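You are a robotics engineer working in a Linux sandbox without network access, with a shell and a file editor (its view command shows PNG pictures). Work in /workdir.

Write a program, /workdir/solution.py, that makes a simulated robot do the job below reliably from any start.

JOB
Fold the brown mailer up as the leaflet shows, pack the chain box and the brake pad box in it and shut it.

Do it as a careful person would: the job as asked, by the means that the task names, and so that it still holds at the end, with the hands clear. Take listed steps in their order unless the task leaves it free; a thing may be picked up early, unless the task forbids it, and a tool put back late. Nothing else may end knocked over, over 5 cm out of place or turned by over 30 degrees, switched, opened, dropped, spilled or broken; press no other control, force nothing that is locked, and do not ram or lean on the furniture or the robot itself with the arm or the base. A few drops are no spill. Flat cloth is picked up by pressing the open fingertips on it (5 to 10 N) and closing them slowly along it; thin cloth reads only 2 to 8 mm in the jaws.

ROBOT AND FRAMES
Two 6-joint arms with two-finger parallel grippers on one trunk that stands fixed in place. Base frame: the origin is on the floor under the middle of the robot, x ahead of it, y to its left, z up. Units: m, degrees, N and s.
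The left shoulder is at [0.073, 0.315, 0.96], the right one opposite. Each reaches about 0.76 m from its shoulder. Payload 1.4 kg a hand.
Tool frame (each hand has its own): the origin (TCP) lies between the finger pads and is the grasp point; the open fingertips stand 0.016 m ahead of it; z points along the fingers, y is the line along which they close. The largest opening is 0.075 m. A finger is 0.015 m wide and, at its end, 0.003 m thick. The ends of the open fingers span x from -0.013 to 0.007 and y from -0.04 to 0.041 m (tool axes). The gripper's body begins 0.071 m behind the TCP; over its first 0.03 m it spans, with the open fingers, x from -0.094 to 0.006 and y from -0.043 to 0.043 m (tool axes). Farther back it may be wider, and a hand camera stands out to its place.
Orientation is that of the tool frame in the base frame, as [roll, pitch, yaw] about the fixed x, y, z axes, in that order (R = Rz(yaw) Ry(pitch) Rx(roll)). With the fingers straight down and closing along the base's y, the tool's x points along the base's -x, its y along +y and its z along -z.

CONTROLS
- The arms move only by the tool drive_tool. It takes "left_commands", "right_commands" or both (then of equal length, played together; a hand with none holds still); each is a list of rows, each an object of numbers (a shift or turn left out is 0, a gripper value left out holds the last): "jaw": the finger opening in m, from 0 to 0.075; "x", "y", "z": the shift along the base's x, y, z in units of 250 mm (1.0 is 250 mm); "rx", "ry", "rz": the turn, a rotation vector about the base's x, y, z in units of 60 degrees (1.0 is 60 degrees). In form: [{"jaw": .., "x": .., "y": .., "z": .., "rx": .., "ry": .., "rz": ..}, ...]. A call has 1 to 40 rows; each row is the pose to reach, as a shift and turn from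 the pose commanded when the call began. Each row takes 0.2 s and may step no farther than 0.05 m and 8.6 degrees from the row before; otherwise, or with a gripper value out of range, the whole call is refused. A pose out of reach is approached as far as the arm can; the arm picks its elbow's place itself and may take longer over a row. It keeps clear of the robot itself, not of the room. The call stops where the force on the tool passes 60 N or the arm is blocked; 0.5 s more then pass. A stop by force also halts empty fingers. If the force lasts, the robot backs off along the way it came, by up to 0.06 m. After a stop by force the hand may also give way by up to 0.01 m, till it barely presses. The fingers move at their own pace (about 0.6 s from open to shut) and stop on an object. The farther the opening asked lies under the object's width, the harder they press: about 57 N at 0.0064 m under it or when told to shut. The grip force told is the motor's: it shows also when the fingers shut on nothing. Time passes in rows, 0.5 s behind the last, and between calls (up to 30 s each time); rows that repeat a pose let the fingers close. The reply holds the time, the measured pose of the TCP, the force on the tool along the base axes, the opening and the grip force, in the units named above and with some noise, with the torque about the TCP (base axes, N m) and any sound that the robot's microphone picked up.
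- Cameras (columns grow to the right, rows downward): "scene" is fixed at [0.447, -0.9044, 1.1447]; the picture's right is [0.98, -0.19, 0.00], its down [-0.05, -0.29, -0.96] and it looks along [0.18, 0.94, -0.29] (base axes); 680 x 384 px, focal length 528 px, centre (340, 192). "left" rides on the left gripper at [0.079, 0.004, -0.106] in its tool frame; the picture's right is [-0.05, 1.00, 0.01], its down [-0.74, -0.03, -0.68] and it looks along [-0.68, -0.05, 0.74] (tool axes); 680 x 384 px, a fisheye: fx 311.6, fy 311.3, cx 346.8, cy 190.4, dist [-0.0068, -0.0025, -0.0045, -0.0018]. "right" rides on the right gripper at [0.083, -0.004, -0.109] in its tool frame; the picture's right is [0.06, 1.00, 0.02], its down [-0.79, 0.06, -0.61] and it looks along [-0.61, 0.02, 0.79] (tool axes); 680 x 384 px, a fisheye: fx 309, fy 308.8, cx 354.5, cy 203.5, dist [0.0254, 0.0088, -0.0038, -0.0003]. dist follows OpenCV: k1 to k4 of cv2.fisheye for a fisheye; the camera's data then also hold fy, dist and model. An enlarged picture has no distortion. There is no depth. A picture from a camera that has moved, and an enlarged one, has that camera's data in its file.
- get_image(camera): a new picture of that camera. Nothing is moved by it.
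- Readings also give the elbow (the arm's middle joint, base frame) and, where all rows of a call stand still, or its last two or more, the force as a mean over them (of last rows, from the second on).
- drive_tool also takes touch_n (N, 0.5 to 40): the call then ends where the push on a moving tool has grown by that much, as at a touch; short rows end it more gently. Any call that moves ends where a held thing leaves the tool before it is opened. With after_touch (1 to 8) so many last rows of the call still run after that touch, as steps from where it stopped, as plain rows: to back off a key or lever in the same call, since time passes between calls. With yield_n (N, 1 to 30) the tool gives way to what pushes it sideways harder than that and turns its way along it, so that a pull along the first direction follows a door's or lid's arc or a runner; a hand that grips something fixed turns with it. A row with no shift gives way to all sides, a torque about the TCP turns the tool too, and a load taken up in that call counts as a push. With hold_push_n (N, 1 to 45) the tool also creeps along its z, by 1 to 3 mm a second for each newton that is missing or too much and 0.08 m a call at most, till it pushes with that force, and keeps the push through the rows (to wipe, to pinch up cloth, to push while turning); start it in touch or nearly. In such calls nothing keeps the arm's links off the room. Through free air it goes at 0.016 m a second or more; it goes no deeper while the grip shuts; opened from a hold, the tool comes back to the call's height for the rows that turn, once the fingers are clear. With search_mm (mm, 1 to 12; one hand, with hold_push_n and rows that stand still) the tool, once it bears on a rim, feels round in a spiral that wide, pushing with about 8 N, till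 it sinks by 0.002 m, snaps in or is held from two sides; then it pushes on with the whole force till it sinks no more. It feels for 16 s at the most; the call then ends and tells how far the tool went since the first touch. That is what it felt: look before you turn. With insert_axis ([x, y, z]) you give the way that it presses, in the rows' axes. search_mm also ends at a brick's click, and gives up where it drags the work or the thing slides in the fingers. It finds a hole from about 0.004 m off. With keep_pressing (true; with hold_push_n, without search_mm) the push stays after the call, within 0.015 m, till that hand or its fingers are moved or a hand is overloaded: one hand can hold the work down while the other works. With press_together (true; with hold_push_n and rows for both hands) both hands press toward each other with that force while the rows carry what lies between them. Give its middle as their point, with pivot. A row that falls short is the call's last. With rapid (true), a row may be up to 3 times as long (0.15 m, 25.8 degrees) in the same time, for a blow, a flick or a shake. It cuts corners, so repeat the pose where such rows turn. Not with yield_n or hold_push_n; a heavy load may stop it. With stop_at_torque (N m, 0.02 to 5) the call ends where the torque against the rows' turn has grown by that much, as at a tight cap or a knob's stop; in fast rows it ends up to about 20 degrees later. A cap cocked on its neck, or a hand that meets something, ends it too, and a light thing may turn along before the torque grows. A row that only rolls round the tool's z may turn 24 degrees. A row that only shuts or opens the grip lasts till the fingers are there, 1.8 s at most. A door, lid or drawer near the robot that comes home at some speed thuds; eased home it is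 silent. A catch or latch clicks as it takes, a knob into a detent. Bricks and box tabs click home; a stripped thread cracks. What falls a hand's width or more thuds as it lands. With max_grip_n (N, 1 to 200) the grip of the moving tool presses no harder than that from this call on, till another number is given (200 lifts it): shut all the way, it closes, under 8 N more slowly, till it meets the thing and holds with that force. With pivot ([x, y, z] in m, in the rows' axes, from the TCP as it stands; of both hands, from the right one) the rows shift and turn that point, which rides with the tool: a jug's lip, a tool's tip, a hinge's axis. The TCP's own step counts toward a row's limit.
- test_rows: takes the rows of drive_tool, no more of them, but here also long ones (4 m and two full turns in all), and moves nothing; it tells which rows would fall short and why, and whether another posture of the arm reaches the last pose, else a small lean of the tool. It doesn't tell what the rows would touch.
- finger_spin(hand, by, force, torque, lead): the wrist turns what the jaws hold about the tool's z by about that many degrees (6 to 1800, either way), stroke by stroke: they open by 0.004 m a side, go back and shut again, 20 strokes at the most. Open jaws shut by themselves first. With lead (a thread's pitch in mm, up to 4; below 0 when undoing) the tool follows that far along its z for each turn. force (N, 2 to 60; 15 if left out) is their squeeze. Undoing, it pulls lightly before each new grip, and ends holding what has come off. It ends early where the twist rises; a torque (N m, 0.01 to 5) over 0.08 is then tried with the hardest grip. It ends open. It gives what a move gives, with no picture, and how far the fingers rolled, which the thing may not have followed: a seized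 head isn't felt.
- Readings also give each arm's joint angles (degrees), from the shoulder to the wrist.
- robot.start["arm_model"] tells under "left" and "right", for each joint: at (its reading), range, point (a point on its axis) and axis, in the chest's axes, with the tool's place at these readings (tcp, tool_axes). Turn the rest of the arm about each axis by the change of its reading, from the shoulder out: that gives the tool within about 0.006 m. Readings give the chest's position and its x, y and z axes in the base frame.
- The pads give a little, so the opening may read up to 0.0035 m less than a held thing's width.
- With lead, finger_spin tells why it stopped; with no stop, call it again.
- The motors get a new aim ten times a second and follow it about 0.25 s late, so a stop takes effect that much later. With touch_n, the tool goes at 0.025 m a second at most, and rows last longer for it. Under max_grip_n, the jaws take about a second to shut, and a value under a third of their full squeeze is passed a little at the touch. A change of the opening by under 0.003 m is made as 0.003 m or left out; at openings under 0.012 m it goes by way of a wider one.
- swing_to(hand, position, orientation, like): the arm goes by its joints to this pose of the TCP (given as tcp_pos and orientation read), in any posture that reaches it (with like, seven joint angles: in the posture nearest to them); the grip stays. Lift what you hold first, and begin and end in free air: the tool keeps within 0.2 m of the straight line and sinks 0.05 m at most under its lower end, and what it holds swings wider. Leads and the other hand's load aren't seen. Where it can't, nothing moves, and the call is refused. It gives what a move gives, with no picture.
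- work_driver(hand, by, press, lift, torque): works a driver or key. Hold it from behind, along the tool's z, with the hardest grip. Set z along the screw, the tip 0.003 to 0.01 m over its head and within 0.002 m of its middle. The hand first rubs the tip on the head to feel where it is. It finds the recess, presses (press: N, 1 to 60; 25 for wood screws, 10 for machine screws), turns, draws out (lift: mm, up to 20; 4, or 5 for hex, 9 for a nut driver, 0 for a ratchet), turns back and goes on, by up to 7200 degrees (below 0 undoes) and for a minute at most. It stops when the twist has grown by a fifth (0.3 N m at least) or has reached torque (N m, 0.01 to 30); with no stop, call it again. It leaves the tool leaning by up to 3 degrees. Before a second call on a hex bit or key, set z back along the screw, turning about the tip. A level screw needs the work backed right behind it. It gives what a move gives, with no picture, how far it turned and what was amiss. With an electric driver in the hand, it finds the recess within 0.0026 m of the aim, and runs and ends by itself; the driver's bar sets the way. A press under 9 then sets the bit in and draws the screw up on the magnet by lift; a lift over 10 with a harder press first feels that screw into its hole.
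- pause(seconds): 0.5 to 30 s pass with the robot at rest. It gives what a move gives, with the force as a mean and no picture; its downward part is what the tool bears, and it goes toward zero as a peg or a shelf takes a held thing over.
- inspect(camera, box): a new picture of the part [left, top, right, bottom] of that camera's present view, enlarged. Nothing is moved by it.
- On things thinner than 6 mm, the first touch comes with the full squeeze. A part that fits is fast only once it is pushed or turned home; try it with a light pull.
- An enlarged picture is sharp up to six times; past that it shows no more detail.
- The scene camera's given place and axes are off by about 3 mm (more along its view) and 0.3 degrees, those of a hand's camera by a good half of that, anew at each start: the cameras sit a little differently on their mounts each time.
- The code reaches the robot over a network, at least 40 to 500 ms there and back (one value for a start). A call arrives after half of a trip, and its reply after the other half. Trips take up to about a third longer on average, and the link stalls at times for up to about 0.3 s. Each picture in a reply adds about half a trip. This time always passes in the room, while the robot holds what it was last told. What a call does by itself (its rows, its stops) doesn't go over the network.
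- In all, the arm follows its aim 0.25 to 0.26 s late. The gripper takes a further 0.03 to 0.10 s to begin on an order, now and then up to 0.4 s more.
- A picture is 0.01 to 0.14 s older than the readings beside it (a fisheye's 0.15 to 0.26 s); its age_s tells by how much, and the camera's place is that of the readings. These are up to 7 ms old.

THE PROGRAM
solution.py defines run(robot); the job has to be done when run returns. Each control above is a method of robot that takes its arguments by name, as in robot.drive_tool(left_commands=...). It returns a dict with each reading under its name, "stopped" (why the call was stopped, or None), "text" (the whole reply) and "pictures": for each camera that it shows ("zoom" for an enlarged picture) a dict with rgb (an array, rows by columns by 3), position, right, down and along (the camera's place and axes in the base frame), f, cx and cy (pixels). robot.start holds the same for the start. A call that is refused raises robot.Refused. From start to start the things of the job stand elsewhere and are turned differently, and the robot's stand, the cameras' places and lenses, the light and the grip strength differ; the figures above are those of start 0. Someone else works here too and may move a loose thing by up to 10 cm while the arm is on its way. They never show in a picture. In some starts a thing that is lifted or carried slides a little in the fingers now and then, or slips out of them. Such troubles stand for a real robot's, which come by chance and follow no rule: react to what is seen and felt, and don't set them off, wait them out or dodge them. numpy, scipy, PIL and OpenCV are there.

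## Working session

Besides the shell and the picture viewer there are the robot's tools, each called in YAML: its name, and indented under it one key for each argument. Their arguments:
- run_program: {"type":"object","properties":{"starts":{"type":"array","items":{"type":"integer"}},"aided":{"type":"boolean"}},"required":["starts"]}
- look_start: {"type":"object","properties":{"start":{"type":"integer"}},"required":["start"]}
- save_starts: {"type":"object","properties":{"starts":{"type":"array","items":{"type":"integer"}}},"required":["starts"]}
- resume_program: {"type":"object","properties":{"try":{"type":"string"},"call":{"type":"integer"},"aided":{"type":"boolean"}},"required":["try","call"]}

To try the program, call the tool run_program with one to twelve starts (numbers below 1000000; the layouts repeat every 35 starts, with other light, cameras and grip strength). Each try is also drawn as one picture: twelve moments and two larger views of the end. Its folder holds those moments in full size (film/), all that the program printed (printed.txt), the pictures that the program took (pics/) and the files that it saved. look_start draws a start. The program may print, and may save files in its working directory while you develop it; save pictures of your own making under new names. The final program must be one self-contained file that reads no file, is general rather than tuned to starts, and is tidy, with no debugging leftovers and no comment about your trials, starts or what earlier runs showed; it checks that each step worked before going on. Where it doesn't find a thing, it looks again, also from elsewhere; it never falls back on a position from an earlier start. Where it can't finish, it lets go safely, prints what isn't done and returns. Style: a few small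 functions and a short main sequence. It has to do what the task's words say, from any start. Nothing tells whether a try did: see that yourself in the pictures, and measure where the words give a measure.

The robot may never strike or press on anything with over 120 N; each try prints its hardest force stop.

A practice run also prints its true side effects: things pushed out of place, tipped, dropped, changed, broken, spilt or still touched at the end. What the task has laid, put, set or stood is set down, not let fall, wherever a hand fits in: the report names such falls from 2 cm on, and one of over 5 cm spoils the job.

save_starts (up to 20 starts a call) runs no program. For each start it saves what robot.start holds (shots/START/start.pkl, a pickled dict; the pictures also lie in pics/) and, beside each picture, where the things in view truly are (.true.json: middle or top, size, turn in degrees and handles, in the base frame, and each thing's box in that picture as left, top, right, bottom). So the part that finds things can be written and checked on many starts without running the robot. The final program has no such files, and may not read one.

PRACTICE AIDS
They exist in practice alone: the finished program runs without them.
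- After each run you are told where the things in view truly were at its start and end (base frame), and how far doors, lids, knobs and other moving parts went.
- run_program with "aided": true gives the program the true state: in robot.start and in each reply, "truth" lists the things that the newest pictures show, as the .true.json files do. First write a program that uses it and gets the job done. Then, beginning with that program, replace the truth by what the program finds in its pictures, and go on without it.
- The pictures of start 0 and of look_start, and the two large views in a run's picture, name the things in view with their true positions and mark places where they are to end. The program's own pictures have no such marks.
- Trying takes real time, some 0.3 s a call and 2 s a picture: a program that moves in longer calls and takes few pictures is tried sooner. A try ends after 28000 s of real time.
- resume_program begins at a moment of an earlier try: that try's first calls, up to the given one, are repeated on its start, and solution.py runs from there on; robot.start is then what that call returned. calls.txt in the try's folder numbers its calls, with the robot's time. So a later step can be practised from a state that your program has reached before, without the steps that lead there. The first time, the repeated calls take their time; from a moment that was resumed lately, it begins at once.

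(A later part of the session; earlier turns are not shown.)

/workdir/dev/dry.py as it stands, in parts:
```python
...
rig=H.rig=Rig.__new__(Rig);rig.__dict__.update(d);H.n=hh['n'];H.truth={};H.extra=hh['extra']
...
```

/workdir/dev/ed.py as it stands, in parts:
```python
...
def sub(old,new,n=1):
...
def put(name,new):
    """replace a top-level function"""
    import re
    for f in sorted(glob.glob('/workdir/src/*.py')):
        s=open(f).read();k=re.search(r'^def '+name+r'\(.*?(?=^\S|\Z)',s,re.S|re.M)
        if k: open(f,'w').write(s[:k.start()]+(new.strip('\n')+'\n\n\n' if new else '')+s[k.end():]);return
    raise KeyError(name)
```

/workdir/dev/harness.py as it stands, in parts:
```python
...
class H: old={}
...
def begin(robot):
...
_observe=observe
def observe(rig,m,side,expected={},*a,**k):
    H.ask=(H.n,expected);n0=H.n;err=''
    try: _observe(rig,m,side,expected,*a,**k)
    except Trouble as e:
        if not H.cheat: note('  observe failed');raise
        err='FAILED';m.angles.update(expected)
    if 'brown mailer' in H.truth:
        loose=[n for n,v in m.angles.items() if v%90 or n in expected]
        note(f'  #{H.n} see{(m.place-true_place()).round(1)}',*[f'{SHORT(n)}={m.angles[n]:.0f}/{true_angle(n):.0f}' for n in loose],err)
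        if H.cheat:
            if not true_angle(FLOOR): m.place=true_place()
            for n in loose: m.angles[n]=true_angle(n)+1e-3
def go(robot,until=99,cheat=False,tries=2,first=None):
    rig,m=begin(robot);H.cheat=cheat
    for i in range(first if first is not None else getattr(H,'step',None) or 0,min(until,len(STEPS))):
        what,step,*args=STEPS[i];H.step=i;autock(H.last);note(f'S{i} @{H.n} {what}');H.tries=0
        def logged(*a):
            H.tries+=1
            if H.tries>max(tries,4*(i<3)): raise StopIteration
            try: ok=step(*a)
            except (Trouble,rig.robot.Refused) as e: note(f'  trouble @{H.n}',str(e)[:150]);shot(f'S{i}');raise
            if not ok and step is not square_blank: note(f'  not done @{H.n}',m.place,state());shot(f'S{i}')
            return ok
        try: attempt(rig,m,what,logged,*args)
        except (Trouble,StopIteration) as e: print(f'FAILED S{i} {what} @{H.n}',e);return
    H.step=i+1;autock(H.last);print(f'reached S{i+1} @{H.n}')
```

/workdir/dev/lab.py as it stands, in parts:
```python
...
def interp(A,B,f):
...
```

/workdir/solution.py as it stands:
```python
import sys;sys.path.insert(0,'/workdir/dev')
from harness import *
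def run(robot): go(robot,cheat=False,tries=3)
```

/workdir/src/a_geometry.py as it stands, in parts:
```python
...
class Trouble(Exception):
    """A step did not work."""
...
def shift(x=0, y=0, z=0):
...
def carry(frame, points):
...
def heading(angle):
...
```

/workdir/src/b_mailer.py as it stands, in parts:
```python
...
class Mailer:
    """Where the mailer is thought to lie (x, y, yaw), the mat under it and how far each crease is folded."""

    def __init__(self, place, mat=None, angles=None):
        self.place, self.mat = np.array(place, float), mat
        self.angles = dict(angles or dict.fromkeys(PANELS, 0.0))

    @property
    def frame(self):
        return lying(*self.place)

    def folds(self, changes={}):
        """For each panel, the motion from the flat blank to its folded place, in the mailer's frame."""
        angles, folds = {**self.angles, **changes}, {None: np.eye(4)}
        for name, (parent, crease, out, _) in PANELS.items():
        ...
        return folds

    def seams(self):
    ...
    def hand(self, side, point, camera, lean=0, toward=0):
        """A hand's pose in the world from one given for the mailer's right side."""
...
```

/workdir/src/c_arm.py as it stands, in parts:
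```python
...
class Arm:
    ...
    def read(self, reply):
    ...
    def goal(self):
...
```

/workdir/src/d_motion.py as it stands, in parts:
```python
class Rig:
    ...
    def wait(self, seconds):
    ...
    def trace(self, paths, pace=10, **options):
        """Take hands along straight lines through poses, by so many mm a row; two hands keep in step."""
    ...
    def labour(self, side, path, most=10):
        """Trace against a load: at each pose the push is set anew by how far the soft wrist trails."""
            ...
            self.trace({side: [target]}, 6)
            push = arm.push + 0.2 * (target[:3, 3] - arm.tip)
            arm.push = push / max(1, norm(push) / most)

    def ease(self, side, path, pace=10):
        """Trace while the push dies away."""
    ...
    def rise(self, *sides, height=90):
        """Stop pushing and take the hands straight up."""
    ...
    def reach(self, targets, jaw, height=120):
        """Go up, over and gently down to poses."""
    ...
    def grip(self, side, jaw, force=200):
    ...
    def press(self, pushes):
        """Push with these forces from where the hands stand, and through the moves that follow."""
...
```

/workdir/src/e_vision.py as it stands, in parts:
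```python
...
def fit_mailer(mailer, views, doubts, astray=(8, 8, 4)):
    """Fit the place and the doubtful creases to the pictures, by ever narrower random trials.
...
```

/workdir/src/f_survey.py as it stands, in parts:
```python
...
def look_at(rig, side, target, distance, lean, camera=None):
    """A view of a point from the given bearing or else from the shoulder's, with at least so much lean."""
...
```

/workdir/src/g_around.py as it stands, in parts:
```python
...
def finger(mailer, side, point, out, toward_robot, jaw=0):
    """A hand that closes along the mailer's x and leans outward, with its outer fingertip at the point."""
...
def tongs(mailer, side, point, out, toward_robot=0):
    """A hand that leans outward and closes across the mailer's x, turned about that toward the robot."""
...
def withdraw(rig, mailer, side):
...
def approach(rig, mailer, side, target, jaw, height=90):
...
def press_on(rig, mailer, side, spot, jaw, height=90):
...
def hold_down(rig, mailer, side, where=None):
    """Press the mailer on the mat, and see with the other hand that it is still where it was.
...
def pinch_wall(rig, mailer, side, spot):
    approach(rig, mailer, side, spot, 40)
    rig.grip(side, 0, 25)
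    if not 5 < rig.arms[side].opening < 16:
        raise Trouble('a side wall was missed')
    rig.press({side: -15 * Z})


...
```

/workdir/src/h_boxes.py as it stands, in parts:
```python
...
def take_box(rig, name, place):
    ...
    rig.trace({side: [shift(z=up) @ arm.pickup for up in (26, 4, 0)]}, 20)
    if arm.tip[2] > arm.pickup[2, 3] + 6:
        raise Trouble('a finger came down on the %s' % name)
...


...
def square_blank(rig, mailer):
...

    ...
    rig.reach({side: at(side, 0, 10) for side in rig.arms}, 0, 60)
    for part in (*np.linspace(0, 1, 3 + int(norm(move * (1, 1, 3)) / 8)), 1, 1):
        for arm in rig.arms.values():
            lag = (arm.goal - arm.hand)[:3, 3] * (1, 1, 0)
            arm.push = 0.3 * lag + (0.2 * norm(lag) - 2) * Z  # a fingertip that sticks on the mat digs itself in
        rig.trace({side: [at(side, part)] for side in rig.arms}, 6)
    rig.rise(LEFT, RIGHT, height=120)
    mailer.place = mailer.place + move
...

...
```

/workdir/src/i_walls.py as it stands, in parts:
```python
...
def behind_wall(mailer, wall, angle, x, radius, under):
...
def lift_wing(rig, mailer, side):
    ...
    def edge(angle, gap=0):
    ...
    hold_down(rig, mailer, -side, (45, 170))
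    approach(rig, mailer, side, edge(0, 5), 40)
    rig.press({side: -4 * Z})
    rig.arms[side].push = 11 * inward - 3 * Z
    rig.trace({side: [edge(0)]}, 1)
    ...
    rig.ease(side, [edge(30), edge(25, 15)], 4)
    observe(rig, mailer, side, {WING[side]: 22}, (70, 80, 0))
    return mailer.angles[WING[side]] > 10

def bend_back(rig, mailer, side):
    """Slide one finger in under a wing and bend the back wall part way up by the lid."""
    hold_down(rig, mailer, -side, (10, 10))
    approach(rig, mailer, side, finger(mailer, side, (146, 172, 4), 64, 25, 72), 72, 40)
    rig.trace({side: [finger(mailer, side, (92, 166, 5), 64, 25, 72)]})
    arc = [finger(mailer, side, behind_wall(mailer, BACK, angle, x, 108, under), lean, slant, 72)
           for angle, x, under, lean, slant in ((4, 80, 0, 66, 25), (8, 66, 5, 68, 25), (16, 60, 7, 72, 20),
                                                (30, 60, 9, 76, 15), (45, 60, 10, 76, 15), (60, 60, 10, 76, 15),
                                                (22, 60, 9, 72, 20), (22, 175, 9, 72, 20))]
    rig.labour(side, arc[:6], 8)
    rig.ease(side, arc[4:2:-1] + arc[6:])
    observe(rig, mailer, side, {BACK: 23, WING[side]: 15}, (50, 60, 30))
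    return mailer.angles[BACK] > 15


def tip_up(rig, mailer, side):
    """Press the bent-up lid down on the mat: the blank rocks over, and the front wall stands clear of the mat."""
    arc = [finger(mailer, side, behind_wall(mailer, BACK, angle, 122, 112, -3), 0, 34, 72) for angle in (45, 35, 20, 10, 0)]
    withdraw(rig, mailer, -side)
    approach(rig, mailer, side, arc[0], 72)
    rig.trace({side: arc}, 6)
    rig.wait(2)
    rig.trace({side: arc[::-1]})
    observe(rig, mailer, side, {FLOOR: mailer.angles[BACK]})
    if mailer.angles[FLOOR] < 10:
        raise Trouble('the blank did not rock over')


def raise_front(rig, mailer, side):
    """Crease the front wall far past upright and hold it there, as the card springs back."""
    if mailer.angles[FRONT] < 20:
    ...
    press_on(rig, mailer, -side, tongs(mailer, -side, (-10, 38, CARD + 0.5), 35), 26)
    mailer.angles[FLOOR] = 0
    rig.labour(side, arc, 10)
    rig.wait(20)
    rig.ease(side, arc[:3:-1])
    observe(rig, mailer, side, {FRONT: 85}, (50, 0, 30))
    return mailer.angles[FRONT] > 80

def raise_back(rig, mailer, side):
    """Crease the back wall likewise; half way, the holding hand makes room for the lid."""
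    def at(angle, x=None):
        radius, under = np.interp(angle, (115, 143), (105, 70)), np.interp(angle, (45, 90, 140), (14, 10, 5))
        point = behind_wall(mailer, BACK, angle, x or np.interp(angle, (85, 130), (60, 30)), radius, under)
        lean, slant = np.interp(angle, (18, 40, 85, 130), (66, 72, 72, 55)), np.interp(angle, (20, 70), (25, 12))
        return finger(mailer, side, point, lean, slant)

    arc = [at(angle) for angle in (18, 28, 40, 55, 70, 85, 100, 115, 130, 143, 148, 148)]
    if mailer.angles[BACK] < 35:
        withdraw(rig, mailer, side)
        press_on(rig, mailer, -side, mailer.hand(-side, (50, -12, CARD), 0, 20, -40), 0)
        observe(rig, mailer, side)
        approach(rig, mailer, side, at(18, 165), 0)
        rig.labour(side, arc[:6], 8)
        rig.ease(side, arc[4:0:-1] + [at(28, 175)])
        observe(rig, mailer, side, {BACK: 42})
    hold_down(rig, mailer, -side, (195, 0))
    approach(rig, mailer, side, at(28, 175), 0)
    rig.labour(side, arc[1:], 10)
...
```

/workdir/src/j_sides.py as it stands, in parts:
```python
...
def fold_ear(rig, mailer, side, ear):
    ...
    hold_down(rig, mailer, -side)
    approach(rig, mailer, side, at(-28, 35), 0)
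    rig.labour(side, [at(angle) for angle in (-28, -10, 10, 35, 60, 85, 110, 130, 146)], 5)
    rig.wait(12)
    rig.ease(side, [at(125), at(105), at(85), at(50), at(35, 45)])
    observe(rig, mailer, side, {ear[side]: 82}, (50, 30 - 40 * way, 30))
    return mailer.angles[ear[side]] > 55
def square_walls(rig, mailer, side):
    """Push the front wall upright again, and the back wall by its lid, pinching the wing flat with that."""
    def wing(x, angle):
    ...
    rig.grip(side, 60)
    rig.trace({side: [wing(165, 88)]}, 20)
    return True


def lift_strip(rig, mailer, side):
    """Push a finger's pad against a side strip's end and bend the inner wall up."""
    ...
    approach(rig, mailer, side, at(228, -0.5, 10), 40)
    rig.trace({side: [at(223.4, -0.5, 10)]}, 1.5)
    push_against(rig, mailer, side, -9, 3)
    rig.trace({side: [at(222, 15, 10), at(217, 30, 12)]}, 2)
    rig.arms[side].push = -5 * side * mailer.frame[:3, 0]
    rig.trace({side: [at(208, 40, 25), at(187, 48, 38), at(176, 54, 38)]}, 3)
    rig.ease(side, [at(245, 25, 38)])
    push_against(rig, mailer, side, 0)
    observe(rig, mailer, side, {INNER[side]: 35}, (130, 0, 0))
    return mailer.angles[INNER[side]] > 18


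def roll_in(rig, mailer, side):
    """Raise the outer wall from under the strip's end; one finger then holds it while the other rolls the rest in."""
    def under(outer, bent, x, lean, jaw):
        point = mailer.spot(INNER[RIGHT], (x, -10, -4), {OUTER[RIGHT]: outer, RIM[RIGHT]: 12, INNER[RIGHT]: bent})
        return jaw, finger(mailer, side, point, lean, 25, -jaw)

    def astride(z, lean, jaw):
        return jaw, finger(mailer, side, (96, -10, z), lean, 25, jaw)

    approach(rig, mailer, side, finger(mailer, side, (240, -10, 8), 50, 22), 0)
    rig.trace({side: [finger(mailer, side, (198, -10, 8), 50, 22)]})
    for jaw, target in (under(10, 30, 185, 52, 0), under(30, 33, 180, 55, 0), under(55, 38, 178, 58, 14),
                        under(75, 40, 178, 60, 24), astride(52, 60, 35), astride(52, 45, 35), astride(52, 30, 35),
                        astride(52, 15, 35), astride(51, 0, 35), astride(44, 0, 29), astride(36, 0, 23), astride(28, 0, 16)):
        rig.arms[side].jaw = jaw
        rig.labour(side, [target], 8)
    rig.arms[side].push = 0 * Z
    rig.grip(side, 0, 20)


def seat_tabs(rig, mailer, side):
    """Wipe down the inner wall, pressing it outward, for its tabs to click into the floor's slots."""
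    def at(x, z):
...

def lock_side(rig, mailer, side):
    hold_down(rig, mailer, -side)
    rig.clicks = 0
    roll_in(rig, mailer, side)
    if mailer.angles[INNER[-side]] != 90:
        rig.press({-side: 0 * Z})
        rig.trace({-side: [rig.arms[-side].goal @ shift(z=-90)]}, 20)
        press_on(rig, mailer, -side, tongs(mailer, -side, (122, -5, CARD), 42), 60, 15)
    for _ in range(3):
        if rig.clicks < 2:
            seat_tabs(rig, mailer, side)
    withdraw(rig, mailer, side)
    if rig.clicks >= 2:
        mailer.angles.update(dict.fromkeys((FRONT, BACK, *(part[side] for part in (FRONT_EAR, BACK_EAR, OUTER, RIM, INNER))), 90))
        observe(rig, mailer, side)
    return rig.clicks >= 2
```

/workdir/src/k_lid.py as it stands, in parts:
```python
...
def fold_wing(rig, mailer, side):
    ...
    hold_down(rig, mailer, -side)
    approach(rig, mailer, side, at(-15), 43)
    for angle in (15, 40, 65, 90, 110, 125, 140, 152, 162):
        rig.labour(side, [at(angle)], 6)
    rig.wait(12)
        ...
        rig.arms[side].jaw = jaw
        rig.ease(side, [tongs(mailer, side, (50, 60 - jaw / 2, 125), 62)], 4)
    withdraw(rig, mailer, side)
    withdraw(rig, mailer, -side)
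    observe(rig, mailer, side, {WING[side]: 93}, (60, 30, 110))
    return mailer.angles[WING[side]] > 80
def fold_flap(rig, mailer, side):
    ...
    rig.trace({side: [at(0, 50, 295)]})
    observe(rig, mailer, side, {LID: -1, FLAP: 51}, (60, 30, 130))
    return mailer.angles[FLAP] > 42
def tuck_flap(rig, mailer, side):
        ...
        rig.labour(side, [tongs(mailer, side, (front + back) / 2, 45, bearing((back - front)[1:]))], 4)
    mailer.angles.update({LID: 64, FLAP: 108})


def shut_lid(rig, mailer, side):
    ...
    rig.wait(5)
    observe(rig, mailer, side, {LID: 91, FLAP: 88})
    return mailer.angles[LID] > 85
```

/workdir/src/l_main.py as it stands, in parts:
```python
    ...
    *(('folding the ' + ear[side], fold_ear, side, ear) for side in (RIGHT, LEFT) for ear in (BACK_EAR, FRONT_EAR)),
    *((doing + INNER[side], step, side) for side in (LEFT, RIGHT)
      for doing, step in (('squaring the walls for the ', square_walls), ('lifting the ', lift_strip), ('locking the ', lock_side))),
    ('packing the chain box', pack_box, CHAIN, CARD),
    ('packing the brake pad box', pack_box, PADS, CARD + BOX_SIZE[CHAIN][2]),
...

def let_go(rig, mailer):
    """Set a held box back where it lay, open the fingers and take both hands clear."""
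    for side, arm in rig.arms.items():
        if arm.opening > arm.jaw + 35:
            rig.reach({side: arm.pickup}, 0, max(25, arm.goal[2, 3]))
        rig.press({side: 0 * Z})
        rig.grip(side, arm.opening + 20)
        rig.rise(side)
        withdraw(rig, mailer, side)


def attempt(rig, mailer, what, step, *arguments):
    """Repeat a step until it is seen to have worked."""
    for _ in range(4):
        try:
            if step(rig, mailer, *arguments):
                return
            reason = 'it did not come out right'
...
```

```bash
cd /workdir && cp -r src old/src_071 && cd dev && python - <<'E'
from ed import *
sub('''    for part in (*np.linspace(0, 1, 3 + int(norm(move * (1, 1, 3)) / 8)), 1, 1):
        for arm in rig.arms.values():
            lag = (arm.goal - arm.hand)[:3, 3] * (1, 1, 0)
            arm.push = 0.3 * lag + (0.2 * norm(lag) - 2) * Z  # a fingertip that sticks on the mat digs itself in
        rig.trace({side: [at(side, part)] for side in rig.arms}, 6)
''','''    for part in np.linspace(0, 1, 3 + int(norm(move * (1, 1, 3)) / 10)):
        for arm in rig.arms.values():
            arm.push = max(-2.5, 0.25 * norm(arm.lag[:2]) - 5) * Z  # a fingertip that sticks on the mat digs itself in
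        rig.trace({side: [at(side, part)] for side in rig.arms}, 6)
    for _ in range(3):
        rig.press({side: arm.push + (0.3, 0.3, 0) * arm.lag for side, arm in rig.arms.items()})
''')
sub('''    @property
    def tip(self):
        """Where the fingertips are, as the arm bends under its push by more than the readings tell."""
        return self.hand[:3, 3] - 0.8 * self.load
''','''    @property
    def lag(self):
        """How far the fingertips trail their goal; the arm bends under its push by more than the readings tell."""
        return (self.goal - self.hand)[:3, 3] + 0.8 * self.load
''')
sub("0.2 * (target[:3, 3] - arm.tip)","0.2 * arm.lag")
sub("if arm.tip[2] > arm.pickup[2, 3] + 6:","if arm.lag[2] < -6:")
sub("        self.angles = dict(angles or dict.fromkeys(PANELS, 0.0))\n","        self.angles, self.hoped = dict(angles or dict.fromkeys(PANELS, 0.0)), {}\n")
put('observe','''
def observe(rig, mailer, side, middle=(65, 25, 30)):
    """See where the mailer lies and how its loose creases stand: as they were, or as hoped for after working them."""
    views = []
    doubts = {**{name: 4 for name, angle in mailer.angles.items() if angle % 90}, **dict.fromkeys(mailer.hoped, 10)}
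    withdraw(rig, mailer, side)
    for camera in (100, 135, 170):
        views.append(look_at(rig, side, carry(mailer.frame, np.multiply(middle, (side, 1, 1))), 330, 10, -camera * side))
        for moves, astray in (([0], (8, 8, 4)), ([60 * heading(angle) for angle in range(0, 360, 60)], (30, 30, 12))):
            fits = [fit_mailer(Mailer(mailer.place + move, mailer.mat, {**mailer.angles, **angles}), views, doubts, astray)
                    for move in moves for angles in [mailer.hoped, {}][:1 + bool(mailer.hoped)]]
            fitted, share = max(fits, key=lambda fit: fit[1])
            if share > 0.42:
                mailer.place, mailer.angles, mailer.hoped = fitted.place, fitted.angles, {}
                return
    raise Trouble('the mailer does not look as it should')
''')
sub("    approach(rig, mailer, side, edge(0, 5), 40)\n","    approach(rig, mailer, side, edge(0, 5), 40)\n    mailer.hoped = {WING[side]: 22}\n")
sub("side, {WING[side]: 22}, (70","side, (70")
put('bend_back','''
def bend_back(rig, mailer, side):
    """Slide one finger in under a wing and bend the back wall part way up by the lid."""
    hold_down(rig, mailer, -side, (10, -5))
    approach(rig, mailer, side, finger(mailer, side, (146, 172, 4), 64, 25, 72), 72, 40)
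    rig.trace({side: [finger(mailer, side, (92, 166, 5), 64, 25, 72)]})
    arc = [finger(mailer, side, behind_wall(mailer, BACK, angle, x, 108, under), lean, slant, 72)
           for angle, x, under, lean, slant in ((4, 80, 0, 66, 25), (8, 66, 5, 68, 25), (16, 60, 7, 72, 20),
                                                (30, 60, 9, 76, 15), (48, 60, 10, 76, 15), (66, 60, 10, 76, 15),
                                                (84, 60, 10, 76, 15), (30, 175, 9, 76, 15))]
    mailer.hoped = {BACK: 38, WING[side]: 15}
    rig.labour(side, arc[:7], 8)
    rig.ease(side, arc[5:2:-1] + arc[7:])
    observe(rig, mailer, side, (50, 60, 30))
    return mailer.angles[BACK] > 28
''')
put('tip_up','''
def tip_up(rig, mailer, side):
    """Press the bent-up lid down on the mat: the blank rocks over, and the front wall stands clear of the mat."""
    arc = [finger(mailer, side, behind_wall(mailer, BACK, part * mailer.angles[BACK], 122, 112, -3), 0, 34, 72)
           for part in (1.5, 1, 0.6, 0.3)]
    withdraw(rig, mailer, -side)
    approach(rig, mailer, side, arc[0], 72, 130)
    mailer.hoped = {FLOOR: mailer.angles[BACK]}
    rig.trace({side: arc}, 6)
    rig.wait(2)
    rig.trace({side: arc[::-1]})
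    observe(rig, mailer, side)
    if mailer.angles[FLOOR] < 10:
        raise Trouble('the blank did not rock over')
''')
sub("    mailer.angles[FLOOR] = 0\n","    mailer.angles[FLOOR], mailer.hoped = 0, {FRONT: 85}\n")
sub("side, {FRONT: 85}, (50","side, (50")
put('raise_back','''
def raise_back(rig, mailer, side):
    """Crease the back wall likewise, by the lid, holding the blank by a side strip."""
    def at(angle, x=None):
        radius, under = np.interp(angle, (115, 143), (105, 70)), np.interp(angle, (45, 90, 140), (14, 10, 5))
        point = behind_wall(mailer, BACK, angle, x or np.interp(angle, (85, 130), (60, 30)), radius, under)
        lean, slant = np.interp(angle, (18, 40, 85, 130), (66, 72, 72, 55)), np.interp(angle, (20, 70), (25, 12))
        return finger(mailer, side, point, lean, slant)

    hold_down(rig, mailer, -side, (195, 0))
    arc = [at(angle) for angle in (28, 40, 55, 70, 85, 100, 115, 130, 143, 148, 148)]
    approach(rig, mailer, side, at(28, 175), 0)
    mailer.hoped = {BACK: 85}
    rig.labour(side, arc, 10)
    rig.wait(20)
    rig.ease(side, arc[:1:-1] + [at(55, 175)])
    observe(rig, mailer, side)
    return mailer.angles[BACK] > 82.5
''')
sub("    approach(rig, mailer, side, at(-28, 35), 0)\n","    approach(rig, mailer, side, at(-28, 35), 0)\n    mailer.hoped = {ear[side]: 82}\n")
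sub("side, {ear[side]: 82}, (50","side, (50")
sub("    rig.trace({side: [at(223.4, -0.5, 10)]}, 1.5)\n","    mailer.hoped = {INNER[side]: 30}\n    rig.trace({side: [at(223.4, -0.5, 10)]}, 1.5)\n")
sub("side, {INNER[side]: 35}, (130","side, (130")
sub("at(187, 48, 38), at(176, 54, 38)]","at(187, 48, 38), at(181, 52, 38)]")
sub("    approach(rig, mailer, side, at(-15), 43)\n","    approach(rig, mailer, side, at(-15), 43)\n    mailer.hoped = {WING[side]: 93}\n")
sub("side, {WING[side]: 93}, (60","side, (60")
sub("    rig.grip(side, 0, 25)\n    rig.press({side: -8 * Z})\n","    mailer.hoped = {LID: -1, FLAP: 51}\n    rig.grip(side, 0, 25)\n    rig.press({side: -8 * Z})\n")
sub("side, {LID: -1, FLAP: 51}, (60","side, (60")
sub("    mailer.angles.update({LID: 64, FLAP: 108})\n","    mailer.angles.update({LID: 50, FLAP: 64})\n    mailer.hoped = {LID: 91, FLAP: 88}\n")
sub("side, {LID: 91, FLAP: 88})","side)")
put('roll_in','''
def roll_in(rig, mailer, side):
    """Raise the outer wall from under the strip's end; one finger then holds it while the other rolls the rest in."""
    def under(angle):
        point = (93.3, -10, 0) + (77 + angle / 15) * rot(Y, -angle) @ X
        jaw = np.interp(angle, (35, 80), (0, 43))
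        return jaw, finger(mailer, side, point, np.interp(angle, (4, 70), (53, 60)), 25, -jaw)

    def astride(z, lean, jaw):
        return jaw, finger(mailer, side, (96, -10, z), lean, 25, jaw)

    approach(rig, mailer, side, finger(mailer, side, (240, -10, 7), 53, 25), 0)
    rig.trace({side: [under(4)[1]]})
    for jaw, target in (*map(under, range(8, 93, 12)), *(astride(52, lean, 35) for lean in (60, 45, 30, 15, 0)),
                        astride(44, 0, 29), astride(36, 0, 23), astride(28, 0, 16)):
        rig.arms[side].jaw = jaw
        rig.labour(side, [target], 8)
    rig.arms[side].push = 0 * Z
    rig.grip(side, 0, 20)
    if rig.arms[side].opening < 7:
        raise Trouble('the %s did not roll in' % INNER[side])
''')
E
grep -n "\.tip\b" ../src/*.py harness.py dry.py
python - <<'E'
s=open('/workdir/dev/harness.py').read()
s=s.replace("def observe(rig,m,side,expected={},*a,**k):\n    H.ask","def observe(rig,m,side,*a,**k):\n    expected=dict(m.hoped);H.ask").replace("_observe(rig,m,side,expected,*a,**k)","_observe(rig,m,side,*a,**k)").replace("err='FAILED';m.angles.update(expected)","err='FAILED';m.angles.update(expected);m.hoped={}")
s=s.replace("rig,m=begin(robot);H.cheat=cheat","rig,m=begin(robot);H.cheat=cheat;m.__dict__.setdefault('hoped',{})")
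open('/workdir/dev/harness.py','w').write(s)
E
time python dry.py 070_start31/92 "(420,0,-90)"
```

```text
reached S23 @499
raise_front:68 l fl:fing-11
raise_back:89 r rw:body-14
lock_side:101 r arms-16
lock_side:102 r arms-12
lock_side:103 r rw:fing-4
square_walls:27 r rw:fing-13 rw:body-5
lock_side:99 r rw:body-8
lock_side:106 r rw:body-7
pack_box:95 l low:fing-7
pack_box:100 l tf:j5-4
pack_box:101 l tf:j5-4
fold_wing:20 r row:fing-7
fold_wing:20 l low:fing-7
fold_flap:34 r rw:body-12
fold_flap:36 r rw:body-9
shut_lid:61 r tf:body-16
shut_lid:71 l l:fing-15 tf:fing-15
calls 499
real	0m17.182s
user	0m17.206s
sys	0m0.044s
```

```bash
cd /workdir/dev && python - <<'E'
from ed import *
put('lock_side','''
def lock_side(rig, mailer, side):
    """Roll a side strip in over the ears and see that it stays."""
    ready = all(mailer.angles[ear[side]] > 55 or fold_ear(rig, mailer, side, ear) for ear in (BACK_EAR, FRONT_EAR))
    square_walls(rig, mailer, side)
    if not (ready and (mailer.angles[INNER[side]] > 16 or lift_strip(rig, mailer, side))):
        return False
    hold_down(rig, mailer, -side)
    rig.clicks, mailer.hoped = 0, {OUTER[side]: 52, RIM[side]: 38, INNER[side]: 72}
    roll_in(rig, mailer, side)
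    if mailer.angles[INNER[-side]] != 90:
        rig.press({-side: 0 * Z})
        rig.trace({-side: [rig.arms[-side].goal @ shift(z=-90)]}, 20)
        press_on(rig, mailer, -side, tongs(mailer, -side, (122, -5, CARD), 42), 60, 15)
    for _ in range(3):
        seat_tabs(rig, mailer, side)
        if rig.clicks >= 2:
            locked = FRONT, BACK, *(part[side] for part in (FRONT_EAR, BACK_EAR, OUTER, RIM, INNER))
            mailer.angles, mailer.hoped = {**mailer.angles, **dict.fromkeys(locked, 90)}, {}
            break
    observe(rig, mailer, side)
    return rig.clicks >= 2
''')
sub("    rig.trace({side: [wing(165, 88)]}, 20)\n    return True\n","    rig.trace({side: [wing(165, 88)]}, 20)\n")
sub("return mailer.angles[INNER[side]] > 18","return mailer.angles[INNER[side]] > 16")
sub('''    *((doing + INNER[side], step, side) for side in (LEFT, RIGHT)
      for doing, step in (('squaring the walls for the ', square_walls), ('lifting the ', lift_strip), ('locking the ', lock_side))),
''','''    *(('locking the ' + INNER[side], lock_side, side) for side in (LEFT, RIGHT)),
''')
put('let_go','''
def let_go(rig, mailer):
    """Set a held box back where it lay, open the fingers and take the hands clear, the holding one last."""
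    for side, arm in sorted(rig.arms.items(), key=lambda entry: -entry[1].push[2]):
        with suppress(Trouble, rig.robot.Refused):
            if arm.opening > arm.jaw + 35:
                rig.reach({side: arm.pickup}, 0, max(25, arm.goal[2, 3]))
            rig.press({side: 0 * Z})
            rig.grip(side, arm.opening + 20)
            rig.trace({side: [arm.goal @ shift(z=-30)]})
        with suppress(Trouble, rig.robot.Refused):
            withdraw(rig, mailer, side)
            rig.rise(side)
''')
sub('''        try:
            if step(rig''','''        try:
            if mailer.hoped:
                observe(rig, mailer, LEFT if 'left' in what else RIGHT)
            if step(rig''')
sub("import re\n","import re\nfrom contextlib import suppress\n")
E
python dry.py 070_start31/92 "(420,0,-90)" | head -3
```

```text
reached S19 @499
raise_front:68 l fl:fing-11
raise_back:89 r rw:body-14
```

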